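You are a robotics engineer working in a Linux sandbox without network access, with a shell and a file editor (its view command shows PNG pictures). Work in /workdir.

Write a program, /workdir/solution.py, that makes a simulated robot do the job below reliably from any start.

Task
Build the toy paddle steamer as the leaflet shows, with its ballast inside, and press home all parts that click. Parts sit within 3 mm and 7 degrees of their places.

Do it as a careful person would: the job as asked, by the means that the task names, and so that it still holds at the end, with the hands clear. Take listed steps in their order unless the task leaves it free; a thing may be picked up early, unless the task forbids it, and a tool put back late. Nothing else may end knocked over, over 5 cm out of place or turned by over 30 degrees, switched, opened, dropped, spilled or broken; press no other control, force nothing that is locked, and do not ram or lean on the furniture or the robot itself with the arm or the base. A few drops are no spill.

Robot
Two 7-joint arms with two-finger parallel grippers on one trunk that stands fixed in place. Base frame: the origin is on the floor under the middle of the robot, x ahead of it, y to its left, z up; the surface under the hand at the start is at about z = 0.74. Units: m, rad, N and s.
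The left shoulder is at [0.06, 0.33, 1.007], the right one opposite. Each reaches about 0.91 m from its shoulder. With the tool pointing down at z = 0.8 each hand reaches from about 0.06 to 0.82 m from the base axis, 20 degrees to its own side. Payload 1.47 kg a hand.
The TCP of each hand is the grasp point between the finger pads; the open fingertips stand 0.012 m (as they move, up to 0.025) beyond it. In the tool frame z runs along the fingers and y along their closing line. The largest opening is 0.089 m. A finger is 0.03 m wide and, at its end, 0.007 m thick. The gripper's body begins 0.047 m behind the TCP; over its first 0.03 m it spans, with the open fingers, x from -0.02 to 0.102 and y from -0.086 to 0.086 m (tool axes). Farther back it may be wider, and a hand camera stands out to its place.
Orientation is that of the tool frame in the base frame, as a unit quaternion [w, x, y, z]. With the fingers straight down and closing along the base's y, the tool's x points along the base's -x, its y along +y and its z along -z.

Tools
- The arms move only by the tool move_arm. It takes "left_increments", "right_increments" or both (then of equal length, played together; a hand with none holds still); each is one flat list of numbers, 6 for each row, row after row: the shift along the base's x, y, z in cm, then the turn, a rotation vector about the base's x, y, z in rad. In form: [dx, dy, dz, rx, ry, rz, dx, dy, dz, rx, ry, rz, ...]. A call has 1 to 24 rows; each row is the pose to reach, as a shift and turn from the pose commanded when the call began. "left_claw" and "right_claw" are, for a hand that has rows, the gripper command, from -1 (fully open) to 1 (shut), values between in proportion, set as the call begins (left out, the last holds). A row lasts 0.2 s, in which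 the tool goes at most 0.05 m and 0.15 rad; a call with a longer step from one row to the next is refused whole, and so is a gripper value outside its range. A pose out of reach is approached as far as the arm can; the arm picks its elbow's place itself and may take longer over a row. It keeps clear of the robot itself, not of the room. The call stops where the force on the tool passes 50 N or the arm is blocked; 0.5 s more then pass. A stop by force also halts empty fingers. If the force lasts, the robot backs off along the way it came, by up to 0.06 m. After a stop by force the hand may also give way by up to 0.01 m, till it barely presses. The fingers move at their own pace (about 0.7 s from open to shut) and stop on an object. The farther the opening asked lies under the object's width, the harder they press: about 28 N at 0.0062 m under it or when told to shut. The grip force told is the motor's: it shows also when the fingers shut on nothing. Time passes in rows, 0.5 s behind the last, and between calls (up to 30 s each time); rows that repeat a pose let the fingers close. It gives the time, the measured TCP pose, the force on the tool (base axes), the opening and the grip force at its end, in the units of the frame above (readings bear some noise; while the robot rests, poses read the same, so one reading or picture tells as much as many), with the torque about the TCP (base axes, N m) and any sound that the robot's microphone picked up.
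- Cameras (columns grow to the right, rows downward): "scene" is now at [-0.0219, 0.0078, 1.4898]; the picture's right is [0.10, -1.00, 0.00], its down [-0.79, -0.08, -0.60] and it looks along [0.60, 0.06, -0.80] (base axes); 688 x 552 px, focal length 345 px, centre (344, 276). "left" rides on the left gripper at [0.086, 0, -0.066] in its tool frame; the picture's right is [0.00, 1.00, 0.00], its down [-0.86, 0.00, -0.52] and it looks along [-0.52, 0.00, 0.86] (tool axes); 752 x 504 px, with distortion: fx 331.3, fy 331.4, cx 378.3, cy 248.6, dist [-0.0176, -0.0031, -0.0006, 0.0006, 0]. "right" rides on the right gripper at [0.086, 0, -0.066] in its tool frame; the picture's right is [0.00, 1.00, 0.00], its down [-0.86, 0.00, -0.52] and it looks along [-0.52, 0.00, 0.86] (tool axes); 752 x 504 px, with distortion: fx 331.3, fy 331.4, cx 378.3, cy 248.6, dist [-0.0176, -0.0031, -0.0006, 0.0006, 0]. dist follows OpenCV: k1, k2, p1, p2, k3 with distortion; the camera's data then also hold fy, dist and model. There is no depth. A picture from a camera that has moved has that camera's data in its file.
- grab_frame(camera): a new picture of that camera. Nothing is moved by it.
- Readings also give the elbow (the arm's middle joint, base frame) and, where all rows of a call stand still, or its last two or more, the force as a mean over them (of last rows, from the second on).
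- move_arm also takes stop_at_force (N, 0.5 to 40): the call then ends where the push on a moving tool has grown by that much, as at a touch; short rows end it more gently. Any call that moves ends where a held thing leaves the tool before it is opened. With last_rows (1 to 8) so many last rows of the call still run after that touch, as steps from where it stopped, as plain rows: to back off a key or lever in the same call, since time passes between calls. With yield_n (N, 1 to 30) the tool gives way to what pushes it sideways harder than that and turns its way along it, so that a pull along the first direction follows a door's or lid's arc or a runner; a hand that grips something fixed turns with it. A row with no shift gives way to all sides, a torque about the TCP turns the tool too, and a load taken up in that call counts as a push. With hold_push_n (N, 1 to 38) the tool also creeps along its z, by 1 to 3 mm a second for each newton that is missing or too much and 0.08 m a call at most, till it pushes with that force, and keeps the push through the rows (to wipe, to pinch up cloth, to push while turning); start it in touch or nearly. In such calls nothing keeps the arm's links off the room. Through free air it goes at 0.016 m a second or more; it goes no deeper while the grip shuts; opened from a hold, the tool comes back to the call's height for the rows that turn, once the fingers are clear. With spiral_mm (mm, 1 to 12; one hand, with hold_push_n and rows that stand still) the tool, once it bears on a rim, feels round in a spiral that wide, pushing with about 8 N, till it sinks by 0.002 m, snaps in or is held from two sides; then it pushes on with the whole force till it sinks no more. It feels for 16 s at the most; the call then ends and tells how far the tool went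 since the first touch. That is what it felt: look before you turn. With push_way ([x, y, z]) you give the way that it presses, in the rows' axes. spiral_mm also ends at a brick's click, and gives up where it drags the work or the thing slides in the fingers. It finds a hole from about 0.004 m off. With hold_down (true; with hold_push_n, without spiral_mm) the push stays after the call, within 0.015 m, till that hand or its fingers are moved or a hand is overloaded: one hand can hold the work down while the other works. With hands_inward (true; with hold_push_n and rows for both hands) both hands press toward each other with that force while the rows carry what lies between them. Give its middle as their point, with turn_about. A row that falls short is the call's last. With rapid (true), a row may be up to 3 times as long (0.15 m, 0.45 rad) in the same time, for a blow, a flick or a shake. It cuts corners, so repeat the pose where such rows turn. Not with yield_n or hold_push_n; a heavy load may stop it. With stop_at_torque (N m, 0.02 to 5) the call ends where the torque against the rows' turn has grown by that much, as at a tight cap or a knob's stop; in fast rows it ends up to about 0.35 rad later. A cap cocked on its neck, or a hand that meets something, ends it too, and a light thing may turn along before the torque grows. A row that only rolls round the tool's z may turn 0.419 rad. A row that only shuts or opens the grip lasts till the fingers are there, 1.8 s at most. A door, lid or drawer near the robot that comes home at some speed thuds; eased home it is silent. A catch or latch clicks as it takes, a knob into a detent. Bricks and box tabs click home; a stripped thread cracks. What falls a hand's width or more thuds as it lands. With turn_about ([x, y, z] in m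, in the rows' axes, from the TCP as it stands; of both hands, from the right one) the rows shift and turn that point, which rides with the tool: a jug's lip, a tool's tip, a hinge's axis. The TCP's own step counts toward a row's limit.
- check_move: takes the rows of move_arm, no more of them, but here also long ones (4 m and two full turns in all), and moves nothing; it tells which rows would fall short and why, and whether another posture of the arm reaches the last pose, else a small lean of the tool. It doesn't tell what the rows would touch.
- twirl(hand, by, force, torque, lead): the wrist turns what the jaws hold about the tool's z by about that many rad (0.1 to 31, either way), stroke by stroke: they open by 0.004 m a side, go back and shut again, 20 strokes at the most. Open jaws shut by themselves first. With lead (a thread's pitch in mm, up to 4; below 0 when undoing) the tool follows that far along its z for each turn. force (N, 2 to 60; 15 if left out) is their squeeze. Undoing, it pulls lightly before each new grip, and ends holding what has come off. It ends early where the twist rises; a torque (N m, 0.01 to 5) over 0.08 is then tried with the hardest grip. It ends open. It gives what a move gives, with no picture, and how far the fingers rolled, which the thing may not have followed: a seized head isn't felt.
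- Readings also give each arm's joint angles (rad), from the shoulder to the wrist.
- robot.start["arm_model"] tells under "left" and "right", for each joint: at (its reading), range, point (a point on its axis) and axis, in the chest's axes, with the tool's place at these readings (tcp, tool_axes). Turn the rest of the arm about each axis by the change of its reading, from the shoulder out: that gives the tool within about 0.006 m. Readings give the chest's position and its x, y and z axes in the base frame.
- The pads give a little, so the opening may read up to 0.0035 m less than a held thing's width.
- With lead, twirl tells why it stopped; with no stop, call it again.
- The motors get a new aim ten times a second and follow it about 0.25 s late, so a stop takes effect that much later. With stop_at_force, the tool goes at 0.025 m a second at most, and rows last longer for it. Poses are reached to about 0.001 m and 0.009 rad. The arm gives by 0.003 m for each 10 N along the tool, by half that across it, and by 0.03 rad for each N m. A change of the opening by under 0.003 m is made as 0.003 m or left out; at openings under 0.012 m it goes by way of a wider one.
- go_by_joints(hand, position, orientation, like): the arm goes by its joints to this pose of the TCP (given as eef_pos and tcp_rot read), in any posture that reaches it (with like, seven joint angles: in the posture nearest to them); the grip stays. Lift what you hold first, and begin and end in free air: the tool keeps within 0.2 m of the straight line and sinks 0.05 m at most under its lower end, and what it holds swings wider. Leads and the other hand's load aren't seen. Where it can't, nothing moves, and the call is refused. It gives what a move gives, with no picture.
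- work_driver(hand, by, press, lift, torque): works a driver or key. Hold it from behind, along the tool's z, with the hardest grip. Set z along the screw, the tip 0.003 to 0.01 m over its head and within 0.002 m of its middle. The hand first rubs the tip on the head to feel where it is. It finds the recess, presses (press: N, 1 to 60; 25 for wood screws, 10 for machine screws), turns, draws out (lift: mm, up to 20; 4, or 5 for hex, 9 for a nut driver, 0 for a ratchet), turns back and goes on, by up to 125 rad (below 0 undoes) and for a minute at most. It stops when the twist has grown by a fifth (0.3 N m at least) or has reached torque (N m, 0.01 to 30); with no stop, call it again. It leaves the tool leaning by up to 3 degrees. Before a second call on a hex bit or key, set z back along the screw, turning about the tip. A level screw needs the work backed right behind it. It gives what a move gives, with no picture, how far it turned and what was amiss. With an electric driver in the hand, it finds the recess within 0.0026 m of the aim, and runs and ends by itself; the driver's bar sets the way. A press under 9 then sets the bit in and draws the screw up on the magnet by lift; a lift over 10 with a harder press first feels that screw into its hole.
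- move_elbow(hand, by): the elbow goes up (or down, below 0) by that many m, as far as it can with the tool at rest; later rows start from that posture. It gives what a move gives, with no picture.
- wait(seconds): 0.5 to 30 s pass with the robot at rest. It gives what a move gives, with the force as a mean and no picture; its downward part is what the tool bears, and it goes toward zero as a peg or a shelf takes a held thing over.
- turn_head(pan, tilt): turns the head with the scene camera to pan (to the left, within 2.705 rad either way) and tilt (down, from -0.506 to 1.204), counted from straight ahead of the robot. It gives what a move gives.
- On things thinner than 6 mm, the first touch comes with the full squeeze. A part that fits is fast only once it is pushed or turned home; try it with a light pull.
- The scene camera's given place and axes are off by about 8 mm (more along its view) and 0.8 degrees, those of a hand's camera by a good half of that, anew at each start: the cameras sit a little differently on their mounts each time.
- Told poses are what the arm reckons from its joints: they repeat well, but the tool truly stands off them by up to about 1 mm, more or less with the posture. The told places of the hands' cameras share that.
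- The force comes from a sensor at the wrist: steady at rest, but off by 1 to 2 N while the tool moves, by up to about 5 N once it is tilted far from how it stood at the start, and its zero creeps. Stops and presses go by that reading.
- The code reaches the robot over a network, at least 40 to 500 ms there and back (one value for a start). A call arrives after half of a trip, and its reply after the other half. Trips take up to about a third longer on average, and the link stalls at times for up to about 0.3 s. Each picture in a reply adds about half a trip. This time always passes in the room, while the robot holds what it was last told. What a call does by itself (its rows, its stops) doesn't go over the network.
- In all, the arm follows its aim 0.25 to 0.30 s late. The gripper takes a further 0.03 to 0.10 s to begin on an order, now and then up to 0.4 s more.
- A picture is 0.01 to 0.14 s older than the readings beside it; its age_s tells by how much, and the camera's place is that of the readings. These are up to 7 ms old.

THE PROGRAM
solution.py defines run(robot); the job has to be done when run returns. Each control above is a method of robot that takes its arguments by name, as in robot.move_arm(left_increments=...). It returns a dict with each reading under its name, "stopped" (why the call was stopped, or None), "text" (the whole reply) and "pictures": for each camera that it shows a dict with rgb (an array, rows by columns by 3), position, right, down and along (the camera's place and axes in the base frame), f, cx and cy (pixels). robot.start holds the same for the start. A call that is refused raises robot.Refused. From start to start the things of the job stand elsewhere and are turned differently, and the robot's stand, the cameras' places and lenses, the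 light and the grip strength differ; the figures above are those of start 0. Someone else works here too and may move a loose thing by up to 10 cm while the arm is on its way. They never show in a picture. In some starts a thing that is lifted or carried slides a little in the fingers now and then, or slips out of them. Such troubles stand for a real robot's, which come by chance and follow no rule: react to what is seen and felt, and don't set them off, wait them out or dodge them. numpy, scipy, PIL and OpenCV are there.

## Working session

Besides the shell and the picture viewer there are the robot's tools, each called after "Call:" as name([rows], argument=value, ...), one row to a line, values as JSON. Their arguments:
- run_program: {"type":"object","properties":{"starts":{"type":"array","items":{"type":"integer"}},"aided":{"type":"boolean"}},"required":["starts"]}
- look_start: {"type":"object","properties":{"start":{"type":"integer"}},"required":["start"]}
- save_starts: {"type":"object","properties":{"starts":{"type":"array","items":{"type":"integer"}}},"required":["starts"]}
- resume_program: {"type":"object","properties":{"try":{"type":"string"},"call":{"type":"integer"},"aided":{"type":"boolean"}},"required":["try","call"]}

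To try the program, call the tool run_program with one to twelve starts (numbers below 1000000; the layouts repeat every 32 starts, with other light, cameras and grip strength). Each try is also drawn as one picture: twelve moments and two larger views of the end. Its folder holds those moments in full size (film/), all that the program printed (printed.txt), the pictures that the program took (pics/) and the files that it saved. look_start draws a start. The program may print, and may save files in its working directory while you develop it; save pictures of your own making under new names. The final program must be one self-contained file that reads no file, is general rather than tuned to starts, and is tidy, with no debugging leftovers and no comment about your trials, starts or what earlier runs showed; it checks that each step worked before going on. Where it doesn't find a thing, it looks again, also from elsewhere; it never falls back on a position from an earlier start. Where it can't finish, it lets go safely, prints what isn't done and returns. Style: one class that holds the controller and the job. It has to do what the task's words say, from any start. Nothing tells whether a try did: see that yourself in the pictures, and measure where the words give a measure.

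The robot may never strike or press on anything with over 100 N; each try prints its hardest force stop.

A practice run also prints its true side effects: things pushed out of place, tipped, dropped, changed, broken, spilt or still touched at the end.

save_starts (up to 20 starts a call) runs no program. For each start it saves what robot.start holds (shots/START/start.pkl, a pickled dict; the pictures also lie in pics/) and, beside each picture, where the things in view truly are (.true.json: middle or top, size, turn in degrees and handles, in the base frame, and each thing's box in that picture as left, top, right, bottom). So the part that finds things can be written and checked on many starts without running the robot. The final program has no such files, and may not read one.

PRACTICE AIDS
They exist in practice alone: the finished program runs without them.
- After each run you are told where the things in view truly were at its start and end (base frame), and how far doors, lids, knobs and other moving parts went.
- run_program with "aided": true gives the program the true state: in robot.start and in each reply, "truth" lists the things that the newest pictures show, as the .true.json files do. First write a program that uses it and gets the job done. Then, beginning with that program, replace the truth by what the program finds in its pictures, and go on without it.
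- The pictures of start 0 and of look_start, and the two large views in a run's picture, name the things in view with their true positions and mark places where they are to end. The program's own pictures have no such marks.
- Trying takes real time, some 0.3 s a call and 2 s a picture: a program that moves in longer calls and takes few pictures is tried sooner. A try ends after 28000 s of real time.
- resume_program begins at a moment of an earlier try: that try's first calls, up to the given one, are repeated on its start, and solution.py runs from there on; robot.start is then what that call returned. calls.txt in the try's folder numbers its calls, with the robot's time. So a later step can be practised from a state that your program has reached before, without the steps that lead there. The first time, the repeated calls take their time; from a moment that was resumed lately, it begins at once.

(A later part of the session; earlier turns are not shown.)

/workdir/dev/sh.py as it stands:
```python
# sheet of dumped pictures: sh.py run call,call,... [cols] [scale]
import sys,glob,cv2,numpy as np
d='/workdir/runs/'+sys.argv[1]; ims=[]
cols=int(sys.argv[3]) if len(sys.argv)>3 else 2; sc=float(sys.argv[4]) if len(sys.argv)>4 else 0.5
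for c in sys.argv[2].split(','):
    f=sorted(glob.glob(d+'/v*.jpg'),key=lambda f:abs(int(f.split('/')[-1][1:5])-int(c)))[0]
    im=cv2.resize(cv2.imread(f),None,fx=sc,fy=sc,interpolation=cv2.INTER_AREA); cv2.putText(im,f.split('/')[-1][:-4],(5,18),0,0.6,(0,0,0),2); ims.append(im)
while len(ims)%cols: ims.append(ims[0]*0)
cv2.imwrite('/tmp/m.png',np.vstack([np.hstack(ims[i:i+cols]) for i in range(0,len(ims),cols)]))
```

Call:
run_program(starts=[66,73,74,76,98,105,106,108], aided=true)

```text
start 66: the program ran to its end; ended at 539 s after 253 calls; force stops 0; side effects: steamer cabin is still touched; picture: runs/014_start66/film.png
truly, at the start (base frame, m): toy hull middle [0.595, 0.121, 0.76], turned -70.0 degrees; ballast block middle [0.472, 0.232, 0.748], turned -96.0 degrees; paddle wheel middle [0.526, 0.359, 0.762], turned -65.0 degrees; funnel band middle [0.413, 0.134, 0.747], turned -124.0 degrees; funnel band middle [0.545, -0.048, 0.747], turned 173.0 degrees; toy mast middle [0.551, -0.288, 0.781], turned -125.0 degrees; life ring middle [0.672, -0.155, 0.744], turned 88.0 degrees; main deck middle [0.752, 0.21, 0.753], turned -92.0 degrees; long cabin middle [0.583, 0.529, 0.755], turned 120.0 degrees; sun deck middle [0.454, 0.472, 0.752], turned 79.0 degrees; wheelhouse middle [0.401, -0.169, 0.753], turned 43.0 degrees; wheelhouse roof middle [0.733, -0.138, 0.747], turned -30.0 degrees; toy funnel middle [0.532, -0.126, 0.75], turned -169.0 degrees; toy barrel middle [0.63, -0.103, 0.749], turned 35.0 degrees; toy funnel middle [0.784, 0.055, 0.75], turned 131.0 degrees; toy barrel middle [0.465, -0.194, 0.749], turned 72.0 degrees
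truly, at the end (base frame, m): toy hull middle [0.596, 0.121, 0.76], turned -70.0 degrees; paddle wheel middle [0.557, 0.23, 0.77], turned -70.0 degrees; funnel band middle [0.413, 0.134, 0.747], turned -124.0 degrees; funnel band middle [0.545, -0.048, 0.747], turned 173.0 degrees; toy mast middle [0.551, -0.288, 0.781], turned -125.0 degrees; life ring middle [0.672, -0.155, 0.744], turned 88.0 degrees; main deck middle [0.604, 0.098, 0.782], turned -70.0 degrees; long cabin middle [0.467, -0.445, 0.936], turned 1.0 degrees; sun deck middle [0.454, 0.472, 0.752], turned 79.0 degrees; wheelhouse middle [0.401, -0.169, 0.753], turned 43.0 degrees; wheelhouse roof middle [0.733, -0.138, 0.747], turned -30.0 degrees; toy funnel middle [0.532, -0.126, 0.75], turned -169.0 degrees; toy barrel middle [0.63, -0.103, 0.749], turned 35.0 degrees; toy funnel middle [0.784, 0.055, 0.75], turned 131.0 degrees; toy barrel middle [0.465, -0.194, 0.749], turned 72.0 degrees; mast lamp middle [0.409, 0.182, 0.749], turned -58.0 degrees
Setback: HARNESS odd ballast.
Setback: the right arm does not come back.
Setback: the right arm does not come back.
Setback: the right arm does not come back.
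Setback: the right arm does not come back.
Setback: it found no way there; nothing moved.
Setback: it found no way there; nothing moved.
While letting go: it found no way there; nothing moved.
While letting go: it found no way there; nothing moved.
While letting go: it found no way there; nothing moved.
Not done: the long cabin is not fitted; the sun deck is not fitted; the aft funnel is not fitted; the fore funnel is not fitted; the aft band is not fitted; the fore band is not fitted; the wheelhouse is not fitted; the roof is not fitted; the life ring is not fitted; the port barrel is not fitted; the starboard barrel is not fitted; the mast is not fitted; the mast lamp is not fitted.

start 73: the program ran to its end; ended at 1791 s after 779 calls; force stops 0; side effects: none; picture: runs/014_start73/film.png
truly, at the start (base frame, m): toy hull middle [0.6, -0.059, 0.76], turned -93.0 degrees; ballast block middle [0.544, 0.345, 0.748], turned 31.0 degrees; paddle wheel middle [0.442, 0.102, 0.762], turned -67.0 degrees; funnel band middle [0.727, -0.158, 0.747], turned -169.0 degrees; funnel band middle [0.468, 0.01, 0.747], turned 178.0 degrees; toy mast middle [0.58, -0.37, 0.781], turned -94.0 degrees; life ring middle [0.73, -0.295, 0.744], turned 15.0 degrees; main deck middle [0.669, 0.183, 0.753], turned -17.0 degrees; long cabin middle [0.542, 0.465, 0.755], turned -120.0 degrees; sun deck middle [0.763, 0.375, 0.752], turned 28.0 degrees; wheelhouse middle [0.436, -0.143, 0.753], turned -71.0 degrees; wheelhouse roof middle [0.494, -0.248, 0.747], turned 38.0 degrees; toy funnel middle [0.637, -0.27, 0.75], turned 168.0 degrees; toy barrel middle [0.539, -0.48, 0.749], turned -4.0 degrees; toy funnel middle [0.829, -0.337, 0.75], turned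 96.0 degrees; toy barrel middle [0.719, -0.08, 0.749], turned 13.0 degrees
truly, at the end (base frame, m): toy hull middle [0.61, -0.054, 0.76], turned -96.0 degrees; paddle wheel middle [0.621, 0.062, 0.77], turned -95.0 degrees; funnel band middle [0.612, -0.023, 0.846], turned -100.0 degrees; funnel band middle [0.615, 0.005, 0.846], turned -157.0 degrees; toy mast middle [0.6, -0.153, 0.816], turned -70.0 degrees; life ring middle [0.599, -0.154, 0.783], turned 168.0 degrees; main deck middle [0.607, -0.078, 0.782], turned -96.0 degrees; long cabin middle [0.612, -0.032, 0.794], turned 84.0 degrees; sun deck middle [0.612, -0.032, 0.813], turned -96.0 degrees; wheelhouse middle [0.609, -0.063, 0.826], turned 84.0 degrees; wheelhouse roof middle [0.609, -0.063, 0.841], turned 84.0 degrees; toy funnel middle [0.615, 0.005, 0.836], turned 144.0 degrees; toy barrel middle [0.586, -0.112, 0.79], turned -145.0 degrees; toy funnel middle [0.613, -0.024, 0.836], turned -129.0 degrees; toy barrel middle [0.622, -0.115, 0.79], turned -40.0 degrees; mast holder middle [0.58, -0.37, 0.749], turned -94.0 degrees
Setback: the cabin has slipped out of the fingers.
Setback: the cabin has slipped out of the fingers.
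Setback: HARNESS odd sun deck.
Setback: the sun deck is not where it was.
Setback: HARNESS odd wheelhouse.
Setback: HARNESS odd ring.
The paddle steamer is built.

start 74: the program ran to its end; ended at 1419 s after 629 calls; force stops 0; side effects: steamer cabin on the floor; steamer upper on the floor; steamer funnel is still touched; picture: runs/014_start74/film.png
truly, at the start (base frame, m): toy hull middle [0.601, 0.178, 0.76], turned 168.0 degrees; ballast block middle [0.399, 0.166, 0.748], turned 34.0 degrees; paddle wheel middle [0.389, 0.361, 0.762], turned -92.0 degrees; funnel band middle [0.353, 0.066, 0.747], turned -21.0 degrees; funnel band middle [0.52, -0.348, 0.747], turned 154.0 degrees; toy mast middle [0.485, -0.116, 0.781], turned -77.0 degrees; life ring middle [0.412, -0.091, 0.744], turned -17.0 degrees; main deck middle [0.646, 0.496, 0.753], turned -95.0 degrees; long cabin middle [0.51, 0.318, 0.755], turned -111.0 degrees; sun deck middle [0.517, 0.448, 0.752], turned -74.0 degrees; wheelhouse middle [0.499, -0.189, 0.753], turned -9.0 degrees; wheelhouse roof middle [0.527, 0.029, 0.747], turned 26.0 degrees; toy funnel middle [0.718, -0.132, 0.75], turned -176.0 degrees; toy barrel middle [0.684, -0.077, 0.749], turned -4.0 degrees; toy funnel middle [0.399, -0.278, 0.75], turned 138.0 degrees; toy barrel middle [0.591, -0.056, 0.749], turned -51.0 degrees
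truly, at the end (base frame, m): toy hull middle [0.62, -0.411, 0.76], turned 57.0 degrees; paddle wheel middle [0.784, 0.039, 0.762], turned 174.0 degrees; funnel band middle [0.353, 0.066, 0.747], turned -21.0 degrees; funnel band middle [0.52, -0.348, 0.747], turned 154.0 degrees; toy mast middle [0.485, -0.116, 0.781], turned -77.0 degrees; life ring middle [0.412, -0.091, 0.744], turned -17.0 degrees; main deck middle [0.633, -0.391, 0.782], turned 57.0 degrees; sun deck middle [0.427, -0.527, 0.034], turned -96.0 degrees; wheelhouse middle [0.499, -0.189, 0.753], turned -9.0 degrees; wheelhouse roof middle [0.527, 0.029, 0.747], turned 26.0 degrees; toy funnel middle [0.511, -0.423, 0.816], turned 15.0 degrees; toy barrel middle [0.687, -0.006, 0.749], turned 90.0 degrees; toy barrel middle [0.591, -0.056, 0.749], turned -51.0 degrees; mast lamp middle [0.393, -0.179, 0.749], turned 101.0 degrees; mast holder middle [0.485, -0.116, 0.749], turned -77.0 degrees
Setback: the ballast is not where it was.
Setback: the ballast has slipped out of the fingers.
Setback: HARNESS odd cabin.
Setback: the funnel is not where it was.
Setback: the boat is not where it was.
Setback: the boat is not where it was.
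Setback: the boat is not where it was.
Setback: the right arm does not come back.
Setback: the right arm does not come back.
While letting go: the right arm does not come back.
While letting go: the right arm does not come back.
While letting go: the right arm does not come back.
Not done: the aft funnel is not fitted; the aft band is not fitted; the fore band is not fitted; the wheelhouse is not fitted; the roof is not fitted; the life ring is not fitted; the port barrel is not fitted; the starboard barrel is not fitted; the mast is not fitted; the mast lamp is not fitted.

start 76: the program ran to its end; ended at 1818 s after 882 calls; force stops 0; side effects: none; picture: runs/014_start76/film.png
truly, at the start (base frame, m): toy hull middle [0.653, 0.06, 0.76], turned -15.0 degrees; ballast block middle [0.613, 0.235, 0.748], turned -119.0 degrees; paddle wheel middle [0.508, 0.193, 0.762], turned -77.0 degrees; funnel band middle [0.544, -0.232, 0.747], turned 141.0 degrees; funnel band middle [0.468, -0.323, 0.747], turned -27.0 degrees; toy mast middle [0.76, -0.377, 0.781], turned -94.0 degrees; life ring middle [0.68, -0.278, 0.744], turned 76.0 degrees; main deck middle [0.804, 0.328, 0.753], turned -42.0 degrees; long cabin middle [0.606, 0.388, 0.755], turned -90.0 degrees; sun deck middle [0.507, 0.386, 0.752], turned -147.0 degrees; wheelhouse middle [0.725, -0.106, 0.753], turned 42.0 degrees; wheelhouse roof middle [0.505, -0.096, 0.747], turned -77.0 degrees; toy funnel middle [0.595, -0.059, 0.75], turned 107.0 degrees; toy barrel middle [0.613, -0.32, 0.749], turned -68.0 degrees; toy funnel middle [0.513, -0.167, 0.75], turned -72.0 degrees; toy barrel middle [0.742, -0.209, 0.749], turned -101.0 degrees
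truly, at the end (base frame, m): toy hull middle [0.657, 0.093, 0.76], turned 45.0 degrees; paddle wheel middle [0.575, 0.01, 0.77], turned -134.0 degrees; funnel band middle [0.636, 0.072, 0.846], turned -144.0 degrees; funnel band middle [0.616, 0.051, 0.846], turned 3.0 degrees; toy mast middle [0.727, 0.164, 0.816], turned -93.0 degrees; life ring middle [0.727, 0.164, 0.783], turned 175.0 degrees; main deck middle [0.674, 0.11, 0.782], turned 45.0 degrees; long cabin middle [0.642, 0.077, 0.794], turned -135.0 degrees; sun deck middle [0.642, 0.077, 0.813], turned 45.0 degrees; wheelhouse middle [0.663, 0.099, 0.826], turned 45.0 degrees; wheelhouse roof middle [0.663, 0.099, 0.841], turned 45.0 degrees; toy funnel middle [0.616, 0.051, 0.836], turned -75.0 degrees; toy barrel middle [0.686, 0.148, 0.79], turned 100.0 degrees; toy funnel middle [0.636, 0.071, 0.836], turned 106.0 degrees; toy barrel middle [0.712, 0.123, 0.79], turned -121.0 degrees; mast lamp middle [0.727, 0.164, 0.852], turned 67.0 degrees
Setback: the left arm did not get where it was sent.
Setback: the long cabin does not click.
Setback: HARNESS odd sun deck.
Setback: the sun deck is not where it was.
Setback: HARNESS odd funnel.
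Setback: HARNESS odd wheelhouse.
Setback: HARNESS odd ring.
The paddle steamer is built.

start 98: the program ran to its end; ended at 1355 s after 481 calls; force stops 0; side effects: none; picture: runs/014_start98/film.png
truly, at the start (base frame, m): toy hull middle [0.595, 0.121, 0.76], turned -70.0 degrees; ballast block middle [0.472, 0.232, 0.748], turned -96.0 degrees; paddle wheel middle [0.526, 0.359, 0.762], turned -65.0 degrees; funnel band middle [0.413, 0.134, 0.747], turned -124.0 degrees; funnel band middle [0.545, -0.048, 0.747], turned 173.0 degrees; toy mast middle [0.551, -0.288, 0.781], turned -125.0 degrees; life ring middle [0.672, -0.155, 0.744], turned 88.0 degrees; main deck middle [0.752, 0.21, 0.753], turned -92.0 degrees; long cabin middle [0.583, 0.529, 0.755], turned 120.0 degrees; sun deck middle [0.454, 0.472, 0.752], turned 79.0 degrees; wheelhouse middle [0.401, -0.169, 0.753], turned 43.0 degrees; wheelhouse roof middle [0.733, -0.138, 0.747], turned -30.0 degrees; toy funnel middle [0.532, -0.126, 0.75], turned -169.0 degrees; toy barrel middle [0.63, -0.103, 0.749], turned 35.0 degrees; toy funnel middle [0.784, 0.055, 0.75], turned 131.0 degrees; toy barrel middle [0.465, -0.194, 0.749], turned 72.0 degrees
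truly, at the end (base frame, m): toy hull middle [0.595, 0.121, 0.76], turned -70.0 degrees; ballast block middle [0.598, 0.114, 0.752], turned -69.0 degrees; paddle wheel middle [0.554, 0.23, 0.77], turned 110.0 degrees; funnel band middle [0.413, 0.134, 0.747], turned -124.0 degrees; funnel band middle [0.545, -0.048, 0.747], turned 173.0 degrees; toy mast middle [0.551, -0.288, 0.781], turned -125.0 degrees; life ring middle [0.672, -0.155, 0.744], turned 88.0 degrees; main deck middle [0.637, 0.111, 0.788], turned -70.0 degrees; long cabin middle [0.583, 0.529, 0.755], turned 120.0 degrees; sun deck middle [0.454, 0.472, 0.752], turned 79.0 degrees; wheelhouse middle [0.401, -0.169, 0.753], turned 43.0 degrees; wheelhouse roof middle [0.733, -0.138, 0.747], turned -30.0 degrees; toy funnel middle [0.532, -0.126, 0.75], turned -169.0 degrees; toy barrel middle [0.63, -0.103, 0.749], turned 35.0 degrees; toy funnel middle [0.784, 0.055, 0.75], turned 131.0 degrees; toy barrel middle [0.465, -0.194, 0.749], turned 72.0 degrees
Setback: the wheel has slipped out of the fingers.
Setback: the wheel has slipped out of the fingers.
Setback: the deck has slipped out of the fingers.
Setback: the deck cannot be gripped where it lies.
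Setback: the boat is not to be seen.
Setback: the deck cannot be gripped where it lies.
Setback: the deck cannot be gripped where it lies.
Setback: the deck cannot be gripped where it lies.
Not done: the main deck is not fitted; the long cabin is not fitted; the sun deck is not fitted; the aft funnel is not fitted; the fore funnel is not fitted; the aft band is not fitted; the fore band is not fitted; the wheelhouse is not fitted; the roof is not fitted; the life ring is not fitted; the port barrel is not fitted; the starboard barrel is not fitted; the mast is not fitted; the mast lamp is not fitted.

start 105: the program ran to its end; ended at 1397 s after 646 calls; force stops 0; side effects: none; picture: runs/014_start105/film.png
truly, at the start (base frame, m): toy hull middle [0.6, -0.059, 0.76], turned -93.0 degrees; ballast block middle [0.544, 0.345, 0.748], turned 31.0 degrees; paddle wheel middle [0.442, 0.102, 0.762], turned -67.0 degrees; funnel band middle [0.727, -0.158, 0.747], turned -169.0 degrees; funnel band middle [0.468, 0.01, 0.747], turned 178.0 degrees; toy mast middle [0.58, -0.37, 0.781], turned -94.0 degrees; life ring middle [0.73, -0.295, 0.744], turned 15.0 degrees; main deck middle [0.669, 0.183, 0.753], turned -17.0 degrees; long cabin middle [0.542, 0.465, 0.755], turned -120.0 degrees; sun deck middle [0.763, 0.375, 0.752], turned 28.0 degrees; wheelhouse middle [0.436, -0.143, 0.753], turned -71.0 degrees; wheelhouse roof middle [0.494, -0.248, 0.747], turned 38.0 degrees; toy funnel middle [0.637, -0.27, 0.75], turned 168.0 degrees; toy barrel middle [0.539, -0.48, 0.749], turned -4.0 degrees; toy funnel middle [0.829, -0.337, 0.75], turned 96.0 degrees; toy barrel middle [0.719, -0.08, 0.749], turned 13.0 degrees
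truly, at the end (base frame, m): toy hull middle [0.602, -0.058, 0.76], turned -95.0 degrees; paddle wheel middle [0.611, 0.057, 0.77], turned -95.0 degrees; funnel band middle [0.605, -0.028, 0.846], turned -98.0 degrees; funnel band middle [0.607, 0.001, 0.846], turned -157.0 degrees; toy mast middle [0.594, -0.158, 0.816], turned -85.0 degrees; life ring middle [0.594, -0.157, 0.783], turned 24.0 degrees; main deck middle [0.6, -0.082, 0.782], turned -95.0 degrees; long cabin middle [0.604, -0.036, 0.794], turned 85.0 degrees; sun deck middle [0.604, -0.036, 0.813], turned -95.0 degrees; wheelhouse middle [0.601, -0.067, 0.826], turned -94.0 degrees; wheelhouse roof middle [0.601, -0.067, 0.841], turned 86.0 degrees; toy funnel middle [0.607, 0.001, 0.836], turned 145.0 degrees; toy barrel middle [0.615, -0.119, 0.79], turned 170.0 degrees; toy funnel middle [0.605, -0.028, 0.836], turned -128.0 degrees; toy barrel middle [0.579, -0.117, 0.79], turned -143.0 degrees; mast lamp middle [0.594, -0.158, 0.852], turned 66.0 degrees
Setback: the cabin has slipped out of the fingers.
Setback: the barrel has slipped out of the fingers.
Setback: the barrel has slipped out of the fingers.
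Setback: the lamp has slipped out of the fingers.
The paddle steamer is built.

start 106: the program ran to its end; ended at 2251 s after 1067 calls; force stops 0; side effects: none; picture: runs/014_start106/film.png
truly, at the start (base frame, m): toy hull middle [0.601, 0.178, 0.76], turned 168.0 degrees; ballast block middle [0.399, 0.166, 0.748], turned 34.0 degrees; paddle wheel middle [0.389, 0.361, 0.762], turned -92.0 degrees; funnel band middle [0.353, 0.066, 0.747], turned -21.0 degrees; funnel band middle [0.52, -0.348, 0.747], turned 154.0 degrees; toy mast middle [0.485, -0.116, 0.781], turned -77.0 degrees; life ring middle [0.412, -0.091, 0.744], turned -17.0 degrees; main deck middle [0.646, 0.496, 0.753], turned -95.0 degrees; long cabin middle [0.51, 0.318, 0.755], turned -111.0 degrees; sun deck middle [0.517, 0.448, 0.752], turned -74.0 degrees; wheelhouse middle [0.499, -0.189, 0.753], turned -9.0 degrees; wheelhouse roof middle [0.527, 0.029, 0.747], turned 26.0 degrees; toy funnel middle [0.718, -0.132, 0.75], turned -176.0 degrees; toy barrel middle [0.684, -0.077, 0.749], turned -4.0 degrees; toy funnel middle [0.399, -0.278, 0.75], turned 138.0 degrees; toy barrel middle [0.591, -0.056, 0.749], turned -51.0 degrees
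truly, at the end (base frame, m): toy hull middle [0.616, 0.171, 0.76], turned 122.0 degrees; paddle wheel middle [0.676, 0.071, 0.77], turned -58.0 degrees; funnel band middle [0.647, 0.121, 0.846], turned -19.0 degrees; funnel band middle [0.632, 0.145, 0.846], turned 156.0 degrees; toy mast middle [0.564, 0.256, 0.816], turned -43.0 degrees; life ring middle [0.563, 0.256, 0.783], turned 14.0 degrees; main deck middle [0.603, 0.191, 0.782], turned 122.0 degrees; long cabin middle [0.627, 0.152, 0.794], turned 122.0 degrees; sun deck middle [0.627, 0.152, 0.813], turned 122.0 degrees; wheelhouse middle [0.611, 0.178, 0.826], turned -58.0 degrees; wheelhouse roof middle [0.611, 0.178, 0.841], turned -58.0 degrees; toy funnel middle [0.632, 0.145, 0.836], turned 167.0 degrees; toy barrel middle [0.6, 0.231, 0.791], turned 73.0 degrees; toy funnel middle [0.647, 0.121, 0.836], turned 83.0 degrees; toy barrel middle [0.569, 0.212, 0.791], turned 167.0 degrees; mast lamp middle [0.564, 0.256, 0.852], turned 147.0 degrees
Setback: the ballast has slipped out of the fingers.
Setback: the ballast cannot be gripped where it lies.
Setback: the ballast is not where it was.
Setback: the ballast cannot be gripped where it lies.
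Setback: the ballast is not where it was.
Setback: the wheel has slipped out of the fingers.
Setback: the wheel has slipped out of the fingers.
Setback: the deck has slipped out of the fingers.
Setback: the deck has slipped out of the fingers.
Setback: the boat is not where it was.
Setback: the cabin has slipped out of the fingers.
Setback: the funnel has slipped out of the fingers.
Setback: the wheelhouse has slipped out of the fingers.
Setback: the roof has slipped out of the fingers.
Setback: the roof has slipped out of the fingers.
The paddle steamer is built.

start 108: the program ran to its end; ended at 984 s after 404 calls; force stops 0; side effects: none; picture: runs/014_start108/film.png
truly, at the start (base frame, m): toy hull middle [0.653, 0.06, 0.76], turned -15.0 degrees; ballast block middle [0.613, 0.235, 0.748], turned -119.0 degrees; paddle wheel middle [0.508, 0.193, 0.762], turned -77.0 degrees; funnel band middle [0.544, -0.232, 0.747], turned 141.0 degrees; funnel band middle [0.468, -0.323, 0.747], turned -27.0 degrees; toy mast middle [0.76, -0.377, 0.781], turned -94.0 degrees; life ring middle [0.68, -0.278, 0.744], turned 76.0 degrees; main deck middle [0.804, 0.328, 0.753], turned -42.0 degrees; long cabin middle [0.606, 0.388, 0.755], turned -90.0 degrees; sun deck middle [0.507, 0.386, 0.752], turned -147.0 degrees; wheelhouse middle [0.725, -0.106, 0.753], turned 42.0 degrees; wheelhouse roof middle [0.505, -0.096, 0.747], turned -77.0 degrees; toy funnel middle [0.595, -0.059, 0.75], turned 107.0 degrees; toy barrel middle [0.613, -0.32, 0.749], turned -68.0 degrees; toy funnel middle [0.513, -0.167, 0.75], turned -72.0 degrees; toy barrel middle [0.742, -0.209, 0.749], turned -101.0 degrees
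truly, at the end (base frame, m): toy hull middle [0.603, 0.092, 0.76], turned 47.0 degrees; paddle wheel middle [0.523, 0.007, 0.77], turned -134.0 degrees; funnel band middle [0.544, -0.232, 0.747], turned 141.0 degrees; funnel band middle [0.468, -0.323, 0.747], turned -27.0 degrees; toy mast middle [0.76, -0.377, 0.781], turned -94.0 degrees; life ring middle [0.68, -0.278, 0.744], turned 76.0 degrees; main deck middle [0.62, 0.11, 0.782], turned 47.0 degrees; long cabin middle [0.588, 0.076, 0.794], turned -133.0 degrees; sun deck middle [0.588, 0.076, 0.813], turned 47.0 degrees; wheelhouse middle [0.725, -0.106, 0.753], turned 42.0 degrees; wheelhouse roof middle [0.505, -0.096, 0.747], turned -77.0 degrees; toy funnel middle [0.878, -0.054, 0.751], turned 1.0 degrees; toy barrel middle [0.613, -0.32, 0.749], turned -68.0 degrees; toy funnel middle [0.563, 0.049, 0.836], turned 9.0 degrees; mast lamp middle [0.633, -0.468, 0.749], turned 51.0 degrees; mast holder middle [0.76, -0.377, 0.749], turned -94.0 degrees
Setback: the funnel has slipped out of the fingers.
Setback: the funnel has slipped out of the fingers.
Setback: the funnel cannot be gripped where it lies.
Setback: the funnel cannot be gripped where it lies.
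Setback: the funnel cannot be gripped where it lies.
Setback: the funnel cannot be gripped where it lies.
Setback: the funnel cannot be gripped where it lies.
Setback: the funnel cannot be gripped where it lies.
Not done: the fore funnel is not fitted; the aft band is not fitted; the fore band is not fitted; the wheelhouse is not fitted; the roof is not fitted; the life ring is not fitted; the port barrel is not fitted; the starboard barrel is not fitted; the mast is not fitted; the mast lamp is not fitted.
```

```bash
cd /workdir; sed -n '/#### harness cabin/,$p' runs/014_start66/log.txt | cut -c1-260 | head -60
```

```text
#### harness cabin (90, 0) True
== [167] cabin -> (90, 0) left cost 2.9 w47.2 tilt 40/50 at [583. 529.] clock 398.7 real 563
  picked [-0.7  0.5 -0.2] score 0.97 open -0.3 [-0.   1.6 -0.7  1.2 -0.8]
  held [-1.  -0.1 -0.  -0.1  0.3  0. ] 1.00 other 1.00 [-1.  -0.1  0.1 -0.1  0.4  0. ]
  [180] F3 stop [ 0.1 -0.   2.1 -0.2 -0.   0. ] f [ 0.5  0.1 -0.1] open -0.3 [-0.1  1.4 -1.3  0.4  1.8]
#### harness cabin (0, 90) True
== [182] cabin -> (0, 90) right cost 2.9 w30 tilt 30/60 at [ 605. -215.] clock 431.3 real 594
  picked [-0.5 -1.2  0.1] score 0.97 open 0.0 [0.2 2.1 0.7 0.7 1.3]
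Setback: the right arm does not come back.
Setback: the right arm does not come back.
Setback: the right arm does not come back.
Setback: the right arm does not come back.
      [225] go_by_joints REFUSED it found no way there; nothing moved
Setback: it found no way there; nothing moved.
      [232] go_by_joints REFUSED it found no way there; nothing moved
Setback: it found no way there; nothing moved.
      [239] go_by_joints REFUSED it found no way there; nothing moved
While letting go: it found no way there; nothing moved.
      [246] go_by_joints REFUSED it found no way there; nothing moved
While letting go: it found no way there; nothing moved.
      [253] go_by_joints REFUSED it found no way there; nothing moved
While letting go: it found no way there; nothing moved.
Not done: the long cabin is not fitted; the sun deck is not fitted; the aft funnel is not fitted; the fore funnel is not fitted; the aft band is not fitted; the fore band is not fitted; the wheelhouse is not fitted; the roof is not fitted; the life ring is not
end 253 538.5 717 done 4 fast 1
```

```bash
cd /workdir && sed -n '/#### harness cabin/,$p' runs/014_start74/log.txt | cut -c1-240 | grep -v "^  held\|  push" | head -90
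```

```text
#### harness cabin (90, 0) True
== [235] cabin -> (90, 0) left cost 3.2 w47.2 tilt 30/60 at [510. 319.] clock 554.5 real 817
  picked [ 0.  -0.   0.1] score 0.96 open -0.4 [0.1 2.1 0.5 1.  0.7]
  HELD [ 1.6  0.4  1.1 -0.   1.2  0.1] 0.29 other 0.89 [ 0.7 -0.1  4.4 -0.1 -1.3  0. ]
  [247] F3 stop [ 0.5 -0.4  3.8  0.   0.1  0. ] f [-0.1 -0.3  1.3] open -0.4 [-1.   1.2  0.7  0.   0.6]
#### harness cabin (180, 0) False
Setback: HARNESS odd cabin.
  boat [-1.3  1.8 -1.6 -0.  -0.1 -0.1] 0.73
  recognised; adrift False missing {'cabin': 1}
  examine cabin at [ 695. -215.  788.] found 0.82 at [ 695. -215.  788.] rest (90, 0) perched False
  things sun deck:0.67 wheelhouse:0.87 roof:0.82 ring:0.90 lamp:0.67 funnel:0.84 funnel:0.79 band:0.87 band:0.85 barrel:0.76 barrel:0.73 mast:0.89 cabin:0.82 missing {} hull [578.5 184.8] 168 reach [678.3]
== [268] cabin -> long cabin right cost 3.2 w47.2 tilt 50/40 at [ 695. -215.] clock 632.5 real 888
  picked [ 0.3 -0.4 -0.1] score 0.95 open -0.4 [ 0.   1.9 -1.9  0.4 -0.9]
  HELD [ 0.5 -0.2 -0.2 -0.   0.2 -0.1] 0.28 other 0.48 [ 1.3 -0.1 16.9  0.  -0.3  0. ]
  boat [ 1.1 -2.  -0.4  0.   0.  -0. ] 0.78
  [286] F4 stop [-0.5  0.4 13.1  0.  -0.1 -0.2] f [0.4 1.  1.2] open -0.4 [ 0.2  1.2 -1.1  1.   1.7]
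  [293] F2 stop [-2.7 -0.6 13.3  0.2 -0.4  0.5] f [-0.2  0.8  1.3] open -0.4 [ 0.2  1.2 -1.1  0.9  1.7]
  HELD [-0.  -0.2  0.  -0.  -0.1 -0. ] 0.40 other 0.52 [ 5.4 -0.2  4.4 -0.  -0.5 -0. ]
  boat [ 1.3  0.2  0.2 -0.   0.   0.3] 0.78
  [307] F4 stop [-0.3  0.7 13.4  0.2 -0.1  0.1] f [0.1 1.  0.9] open -0.4 [ 0.2  1.2 -1.   0.9  1.7]
  [314] F2 stop [-2.5  4.7 13.4  0.3 -0.2 -0. ] f [-0.2  0.8  1. ] open -0.4 [ 0.1  1.2 -1.   0.9  1.7]
  HELD [-0.5  0.3  0.3 -0.2 -0.4 -0.1] 0.59 other 0.95 [ 9.   0.3  8.8 -0.3 -0.2 -0.1]
  boat [ 0.5  0.4  0.1 -0.  -0.   0.1] 0.91
  [327] F4 stop [-0.   0.2  1.7  0.2  0.  -0. ] f [-0.3  0.9  1. ] open -0.4 [ 0.1  1.2 -1.   0.9  1.7]
== [338] press long cabin
  boat [ 1.   0.6  1.8 -0.1 -0.2  0. ] 0.79
  sits long cabin 1 [-0.2  0.2  0.   0.2  0.1  0. ] 0.93 other 0.93 [-0.2  0.3  0.1  0.2  0.1  0. ]
      [352] move_arm  snap
      [354] move_arm stopped in row 3 (left hand): the held thing left the tool 
== [355] sun deck -> sun deck left cost 2.2 w54 tilt 0/0 at [517. 449.] clock 804.0 real 1101
  picked [-0.5 -0.   0. ] score 0.76 open 0.0 [-0.   2.2  0.   0.6  1.6]
  boat [ 0.3  0.2 -0.8  0.1  0.2  0. ] 0.84
  [370] F4 stop [ 0.3 -0.4  0.9  0.   0.1 -0.1] f [0.4 0.2 0.6] open 0.0 [ 0.4  1.7 -0.3  0.9  0.2]
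== [381] press sun deck
  boat [ 0.5 -0.3 -0.1  0.1 -0.1 -0. ] 0.77
  sits sun deck 1 [ 0.1 -0.1  0.6  0.   0.1  0.2] 0.73 other 0.74 [ 1.2 -0.3  1.5  0.3  0.6  0.1]
      [393] move_arm  snap
      [394] move_arm stopped in row 3 (left hand): the held thing left the tool 
== [396] funnel -> fore funnel left cost 3.9 w21.1 tilt 20/70 at [ 400. -277.] clock 869.5 real 1178
  picked [-0.1 -0.6  0. ] score 0.80 open -0.4 [ 0.5  1.5 -0.8  0.6  0.9]
  boat [ 0.4 -0.2 -0.6 -0.1  0.2 -0. ] 0.83
  [413] F4 stop [ 0.4  0.   1.5 -0.1  0.   0.4] f [0.3 0.3 1.3] open -0.4 [ 1.3  2.1 -0.1  0.4  1.5]
      [415] move_arm  snap
== [418] funnel -> aft funnel right cost 5.8 w21.1 tilt 40/50 at [ 718. -132.] clock 917.0 real 1227
Setback: the funnel is not where it was.
  boat [ 0.5  0.5  0.3  0.1 -0.3 -0.1] 0.85
  recognised; adrift False missing {'funnel': 1, 'barrel': 1}
  examine funnel at [727.  10. 750.] found 0.86 at [727.   9. 750.] rest (90, 0) perched False
  examine barrel at [687.  -5. 749.] found 0.81 at [686.  -5. 749.] rest (90, 0) perched False
  things wheelhouse:0.88 roof:0.82 ring:0.90 lamp:0.87 band:0.87 band:0.85 barrel:0.70 mast:0.85 funnel:0.86 barrel:0.81 missing {} hull [584.  184.1] 168 reach [683.7]
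== [450] funnel -> aft funnel right cost 5.3 w21.1 tilt 40/50 at [727.   9.] clock 997.7 real 1295
  picked [ 0.2  0.2 -0.1] score 0.91 open -0.7 [-0.1  1.4 -1.   0.4  1.4]
  boat [ 0.4 -0.2  0.5 -0.   0.2  0. ] 0.88
  [467] F4 stop [ 0.6 -0.1  9.3 -0.   0.1 -0.1] f [0.8 0.5 1.2] open -0.7 [ 0.2  1.1 -1.2  1.  -1.4]
  [475] F2 stop [ 1.9  2.1  4.9  0.6 -0.5 -0.7] f [0.1 2.6 0.7] open -0.7 [ 0.2  1.1 -1.2  1.  -1.4]
  HELD [ 0.6 -0.9 -0.  -0.1  0.1  0.1] 0.26 other 0.40 [ 1.6 -0.8 -1.1 -0.   0.   0.1]
  boat [0. 0. 0. 0. 0. 0.] 0.1
Setback: the boat is not where it was.
      [487] move_arm stopped in row 19 (right hand): the held thing left the tool 
      [489] move_arm  pop
  HELD [0. 0. 0. 0. 0. 0.] 0.00 other 0.26 [ -4.5   0.    7.5  -0.  -16.8   0. ]
  [496] F3 stop [-0.2  0.1 10.7  0.2  0.4 -0.1] f [0.2 2.6 1.5] open -0.4 [-0.9  1.6 -0.7 -0.   1.8]
  boat [0. 0. 0. 0. 0. 0.] 0.01
  recognised; adrift True missing {'funnel': 1}
      [525] move_arm  thud, thud, thud
  boat [0. 0. 0. 0. 0. 0.] 0.01
  boat [ 0.1 -0.1 -0.4  0.  -0.1 -0. ] 0.62
  recognised; adrift False missing {'funnel': 1}
  examine funnel at [728.   6. 750.] found 0.82 at [727.   6. 750.] rest (90, 0) perched False
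  things wheelhouse:0.87 roof:0.89 ring:0.82 lamp:0.87 band:0.89 band:0.84 barrel:0.80 mast:0.75 barrel:0.75 funnel:0.82 missing {} hull [ 632.9 -390.6] 57 reach [614.3]
== [545] funnel -> aft funnel right cost 4.9 w21.1 tilt 40/50 at [727.   6.] clock 1236.8 real 1628
  picked [0.1 0.1 0.1] score 0.90 open -0.7 [ 0.   1.4 -1.   0.6  1.6]
  boat [0. 0. 0. 0. 0. 0.] 0.23
Setback: the boat is not where it was.
  [563] F3 stop [-0.1  0.2  3.  -0.1 -0.1  0.1] f [0.  1.3 0.2] open -0.7 [ 0.   1.3 -1.1  0.6  1.6]
  boat [ 0.4  0.   0.6 -0.   0.1  0.1] 0.64
  boat [-0.5 -0.8  0.3  0.   0.   0.2] 0.64
  recognised; adrift False missing {'funnel': 1}
  examine funnel at [728.   6. 750.] found 0.84 at [727.   6. 750.] rest (90, 0) perched False
  things wheelhouse:0.87 roof:0.86 ring:0.82 lamp:0.87 band:0.89 band:0.84 barrel:0.73 mast:0.75 barrel:0.70 funnel:0.84 missing {} hull [ 633.4 -390.4] 57 reach [614.6]
== [582] funnel -> aft funnel right cost 5.6 w21.1 tilt 50/40 at [727.   6.] clock 1332.7 real 1726
  picked [ 0.2 -0.4 -0.2] score 1.00 open -0.7 [ 0.1  1.4 -1.4  0.6  1.9]
  boat [0. 0. 0. 0. 0. 0.] 0.44
Setback: the boat is not where it was.
Setback: the right arm does not come back.
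Setback: the right arm does not come back.
While letting go: the right arm does not come back.
While letting go: the right arm does not come back.
While letting go: the right arm does not come back.
Not done: the aft funnel is not fitted; the aft band is not fitted; the fore band is not fitted; the wheelhouse is not fitted; the roof is not fitted; the life ring is not fitted; the port barrel is not fitted; the starboard barrel is not f
```

```bash
cd /workdir && grep -A16 "== \[450\]" runs/014_start74/log.txt | cut -c1-240; grep -A12 "== \[268\]" runs/014_start74/log.txt | cut -c1-200; grep -h -A1 "F4 stop" runs/014*/log.txt | grep -B1 "push grip" | grep -v "^--" | paste - - | awk '{ if (match($0,/\[ *[-0-9.]+ +[-0-9.]+ +[-0-9.]+/)) {s=substr($0,RSTART+1,RLENGTH-1); split(s,a," "); if (a[3]>2.4) print s, substr($0,index($0,"push"))}}' | cut -c1-170 | head -60
```

```text
== [450] funnel -> aft funnel right cost 5.3 w21.1 tilt 40/50 at [727.   9.] clock 997.7 real 1295
  picked [ 0.2  0.2 -0.1] score 0.91 open -0.7 [-0.1  1.4 -1.   0.4  1.4]
  held [ 0.4  0.5  0.1  0.   0.  -0.1] 0.80 other 0.80 [ 0.   0.5  0.5  0.  -0.1 -0.1]
  boat [ 0.4 -0.2  0.5 -0.   0.2  0. ] 0.88
  [467] F4 stop [ 0.6 -0.1  9.3 -0.   0.1 -0.1] f [0.8 0.5 1.2] open -0.7 [ 0.2  1.1 -1.2  1.  -1.4]
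  push grip none 4/2@4.5 7/1@4.0 9/2@3.9 10/1@3.9 11/1@3.9 2/1@4.0
  [475] F2 stop [ 1.9  2.1  4.9  0.6 -0.5 -0.7] f [0.1 2.6 0.7] open -0.7 [ 0.2  1.1 -1.2  1.  -1.4]
  push grip none 5/3@0.5 7/2@0.5 8/4@0.4 10/2@0.4 1/2@0.5
  HELD [ 0.6 -0.9 -0.  -0.1  0.1  0.1] 0.26 other 0.40 [ 1.6 -0.8 -1.1 -0.   0.   0.1]
  boat [0. 0. 0. 0. 0. 0.] 0.1
Setback: the boat is not where it was.
      [487] move_arm stopped in row 19 (right hand): the held thing left the tool 
      [489] move_arm  pop
  HELD [0. 0. 0. 0. 0. 0.] 0.00 other 0.26 [ -4.5   0.    7.5  -0.  -16.8   0. ]
  [496] F3 stop [-0.2  0.1 10.7  0.2  0.4 -0.1] f [0.2 2.6 1.5] open -0.4 [-0.9  1.6 -0.7 -0.   1.8]
  boat [0. 0. 0. 0. 0. 0.] 0.01
  recognised; adrift True missing {'funnel': 1}
== [268] cabin -> long cabin right cost 3.2 w47.2 tilt 50/40 at [ 695. -215.] clock 632.5 real 888
  picked [ 0.3 -0.4 -0.1] score 0.95 open -0.4 [ 0.   1.9 -1.9  0.4 -0.9]
  HELD [ 0.5 -0.2 -0.2 -0.   0.2 -0.1] 0.28 other 0.48 [ 1.3 -0.1 16.9  0.  -0.3  0. ]
  boat [ 1.1 -2.  -0.4  0.   0.  -0. ] 0.78
  [286] F4 stop [-0.5  0.4 13.1  0.  -0.1 -0.2] f [0.4 1.  1.2] open -0.4 [ 0.2  1.2 -1.1  1.   1.7]
  push grip none 6/1@8.7 8/2@8.7 10/1@8.7 11/1@8.7 2/0@8.7
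  [293] F2 stop [-2.7 -0.6 13.3  0.2 -0.4  0.5] f [-0.2  0.8  1.3] open -0.4 [ 0.2  1.2 -1.1  0.9  1.7]
  push grip none 4/1@8.9 9/3@8.8 10/1@8.9 10/1@8.9 11/0@8.9 1/1@8.9
  HELD [-0.  -0.2  0.  -0.  -0.1 -0. ] 0.40 other 0.52 [ 5.4 -0.2  4.4 -0.  -0.5 -0. ]
  boat [ 1.3  0.2  0.2 -0.   0.   0.3] 0.78
  [307] F4 stop [-0.3  0.7 13.4  0.2 -0.1  0.1] f [0.1 1.  0.9] open -0.4 [ 0.2  1.2 -1.   0.9  1.7]
  push grip none 4/1@9.0 8/1@9.0 9/1@9.0 11/1@9.0 1/1@9.0
  [314] F2 stop [-2.5  4.7 13.4  0.3 -0.2 -0. ] f [-0.2  0.8  1. ] open -0.4 [ 0.1  1.2 -1.   0.9  1.7]
0.4 0.3 6.6 push grip none 4/1@2.2 8/2@2.1 8/2@1.8 10/1@1.8 10/1@1.8 -1/0@0.3
 0.3  0.1  4.3 push grip none 5/2@-0.2 8/3@-0.4 6/0@-3.5 0/2@-3.3
-0.1 -0.4  5.5 push grip none 3/2@0.8 6/3@-0.7 4/4@-3.2 -1/3@-3.2
 0.5  0.1  4.9 push grip none 5/2@0.4 6/1@-0.1 7/1@-0.6 6/1@-3.1 0/0@-3.0
0.6 0.8 6.9 push grip none 5/0@2.6 10/2@2.5 -1/1@2.0
 0.4 -0.  17.5 push grip none 5/1@13.0 0/1@8.4 1/1@2.7 1/0@-0.3 1/1@-4.1 1/0@-4.0
 0.1 -1.  17.8 push grip none 1/1@10.4 1/1@6.7 1/1@3.0 1/1@-0.6 1/1@-3.8 1/1@-4.0
0.3 0.1 5.5 push grip none 1/1@-1.7 4/0@-4.0 2/1@-3.9
 0.7 -0.1 12.6 push grip none 7/2@8.0 11/2@7.9 1/1@7.9
 1.  -0.   6.9 push grip none 5/1@2.4 9/3@2.4 10/1@2.4 0/0@2.4
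-0.1 -0.5  6.8 push grip none 4/1@2.3 8/3@2.2 8/0@2.2 10/1@2.1 0/0@2.1
 0.4 -0.2  6.3 push grip none 2/1@1.6 2/1@-3.5 1/0@-3.4
 0.2 -0.4  4.7 push grip none 6/1@0.0 8/1@-0.6 7/2@-3.1 2/2@-3.1
 0.7 -0.1  5.6 push grip none 4/1@1.0 8/3@-0.3 6/1@-2.6 0/1@-2.5
 0.2  0.4 13.9 push grip none 4/2@9.5 9/4@9.3 8/1@9.0 -0/0@1.9 -0/0@-1.7 -0/0@-4.7 0/0@-4.7
 0.2  0.6  5.9 push grip none -1/0@-1.6 1/0@-3.9 -1/1@-3.7
-0.5  0.4 13.1 push grip none 6/1@8.7 8/2@8.7 10/1@8.7 11/1@8.7 2/0@8.7
-0.3  0.7 13.4 push grip none 4/1@9.0 8/1@9.0 9/1@9.0 11/1@9.0 1/1@9.0
 0.6 -0.1  9.3 push grip none 4/2@4.5 7/1@4.0 9/2@3.9 10/1@3.9 11/1@3.9 2/1@4.0
 0.7 -0.1  6.4 push grip none 5/2@1.9 8/3@1.9 10/2@1.9 1/1@2.1
 0.2 -0.2  5.6 push grip none 3/4@0.9 6/5@-0.7 5/3@-2.2 0/3@-2.2
-0.1 -0.4  5.7 push grip none 3/4@1.1 6/4@-0.3 5/3@-2.9 -1/2@-2.8
```

```bash
cd /workdir && python dev/sh.py 014_start74 463,482,484,281,283,320
```

```text
(no output)
```

View /tmp/m.png

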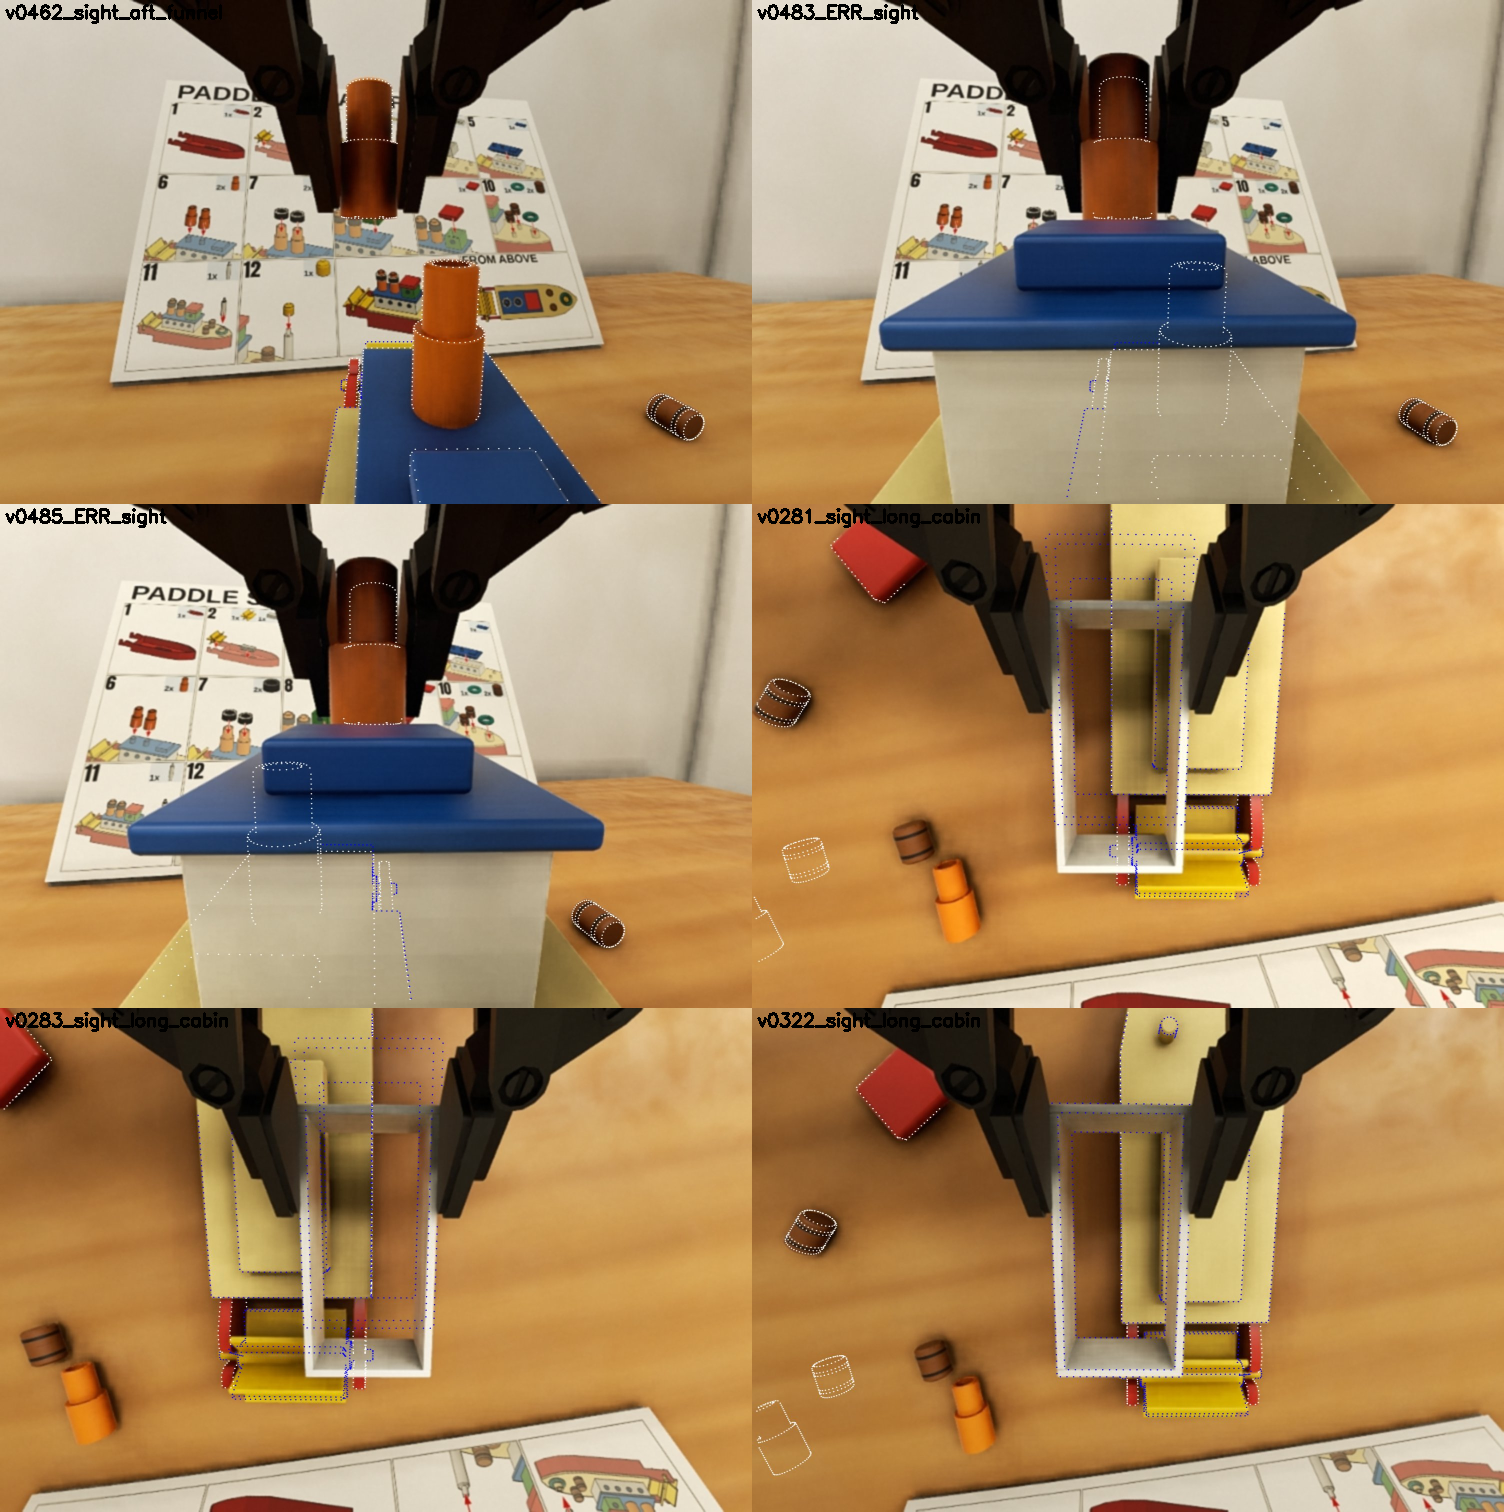

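```bash
cd /workdir && sed -n '183,230p' runs/014_start66/calls.txt | cut -c1-200; ls runs/014_start66 | grep -v "^v0\|^state"; ls runs/014_start66/film | head -20
```

```text
183 436.6 s move_arm
184 438.5 s move_arm
185 439.7 s go_by_joints
186 441.1 s move_arm
187 445.2 s move_arm
188 445.4 s grab_frame
189 446.4 s move_arm
190 450.8 s move_arm
191 452.3 s move_arm
192 454.0 s move_arm
193 459.1 s move_arm
194 461.1 s move_arm
195 462.3 s move_arm
196 465.1 s move_arm
197 466.7 s move_arm
198 468.2 s move_arm
199 471.0 s move_arm
200 473.0 s move_arm
201 474.1 s move_arm
202 475.5 s move_arm
203 476.8 s move_arm
204 478.0 s move_arm
205 480.1 s move_arm
206 481.2 s move_arm
207 482.4 s move_arm
208 483.5 s move_arm
209 484.7 s move_arm
210 485.9 s move_arm
211 487.9 s move_arm
212 488.8 s move_arm
213 489.9 s move_arm
214 491.1 s move_arm
215 492.2 s move_arm
216 493.4 s move_arm
217 494.5 s move_arm
218 495.7 s move_arm
219 497.7 s move_arm
220 498.9 s move_arm
221 500.1 s move_arm
222 501.2 s move_arm
223 502.4 s move_arm
224 503.5 s move_arm
225 506.4 s move_arm
226 508.4 s move_arm
227 509.7 s move_arm
228 510.9 s move_arm
229 512.0 s move_arm
230 513.3 s move_arm
calls.txt
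film
film.png
log.txt
pics
printed.txt
solution.py
00_0s.png
01_21s.png
02_50s.png
03_101s.png
04_124s.png
05_175s.png
06_223s.png
07_271s.png
08_320s.png
09_375s.png
10_471s.png
11_539s.png
```

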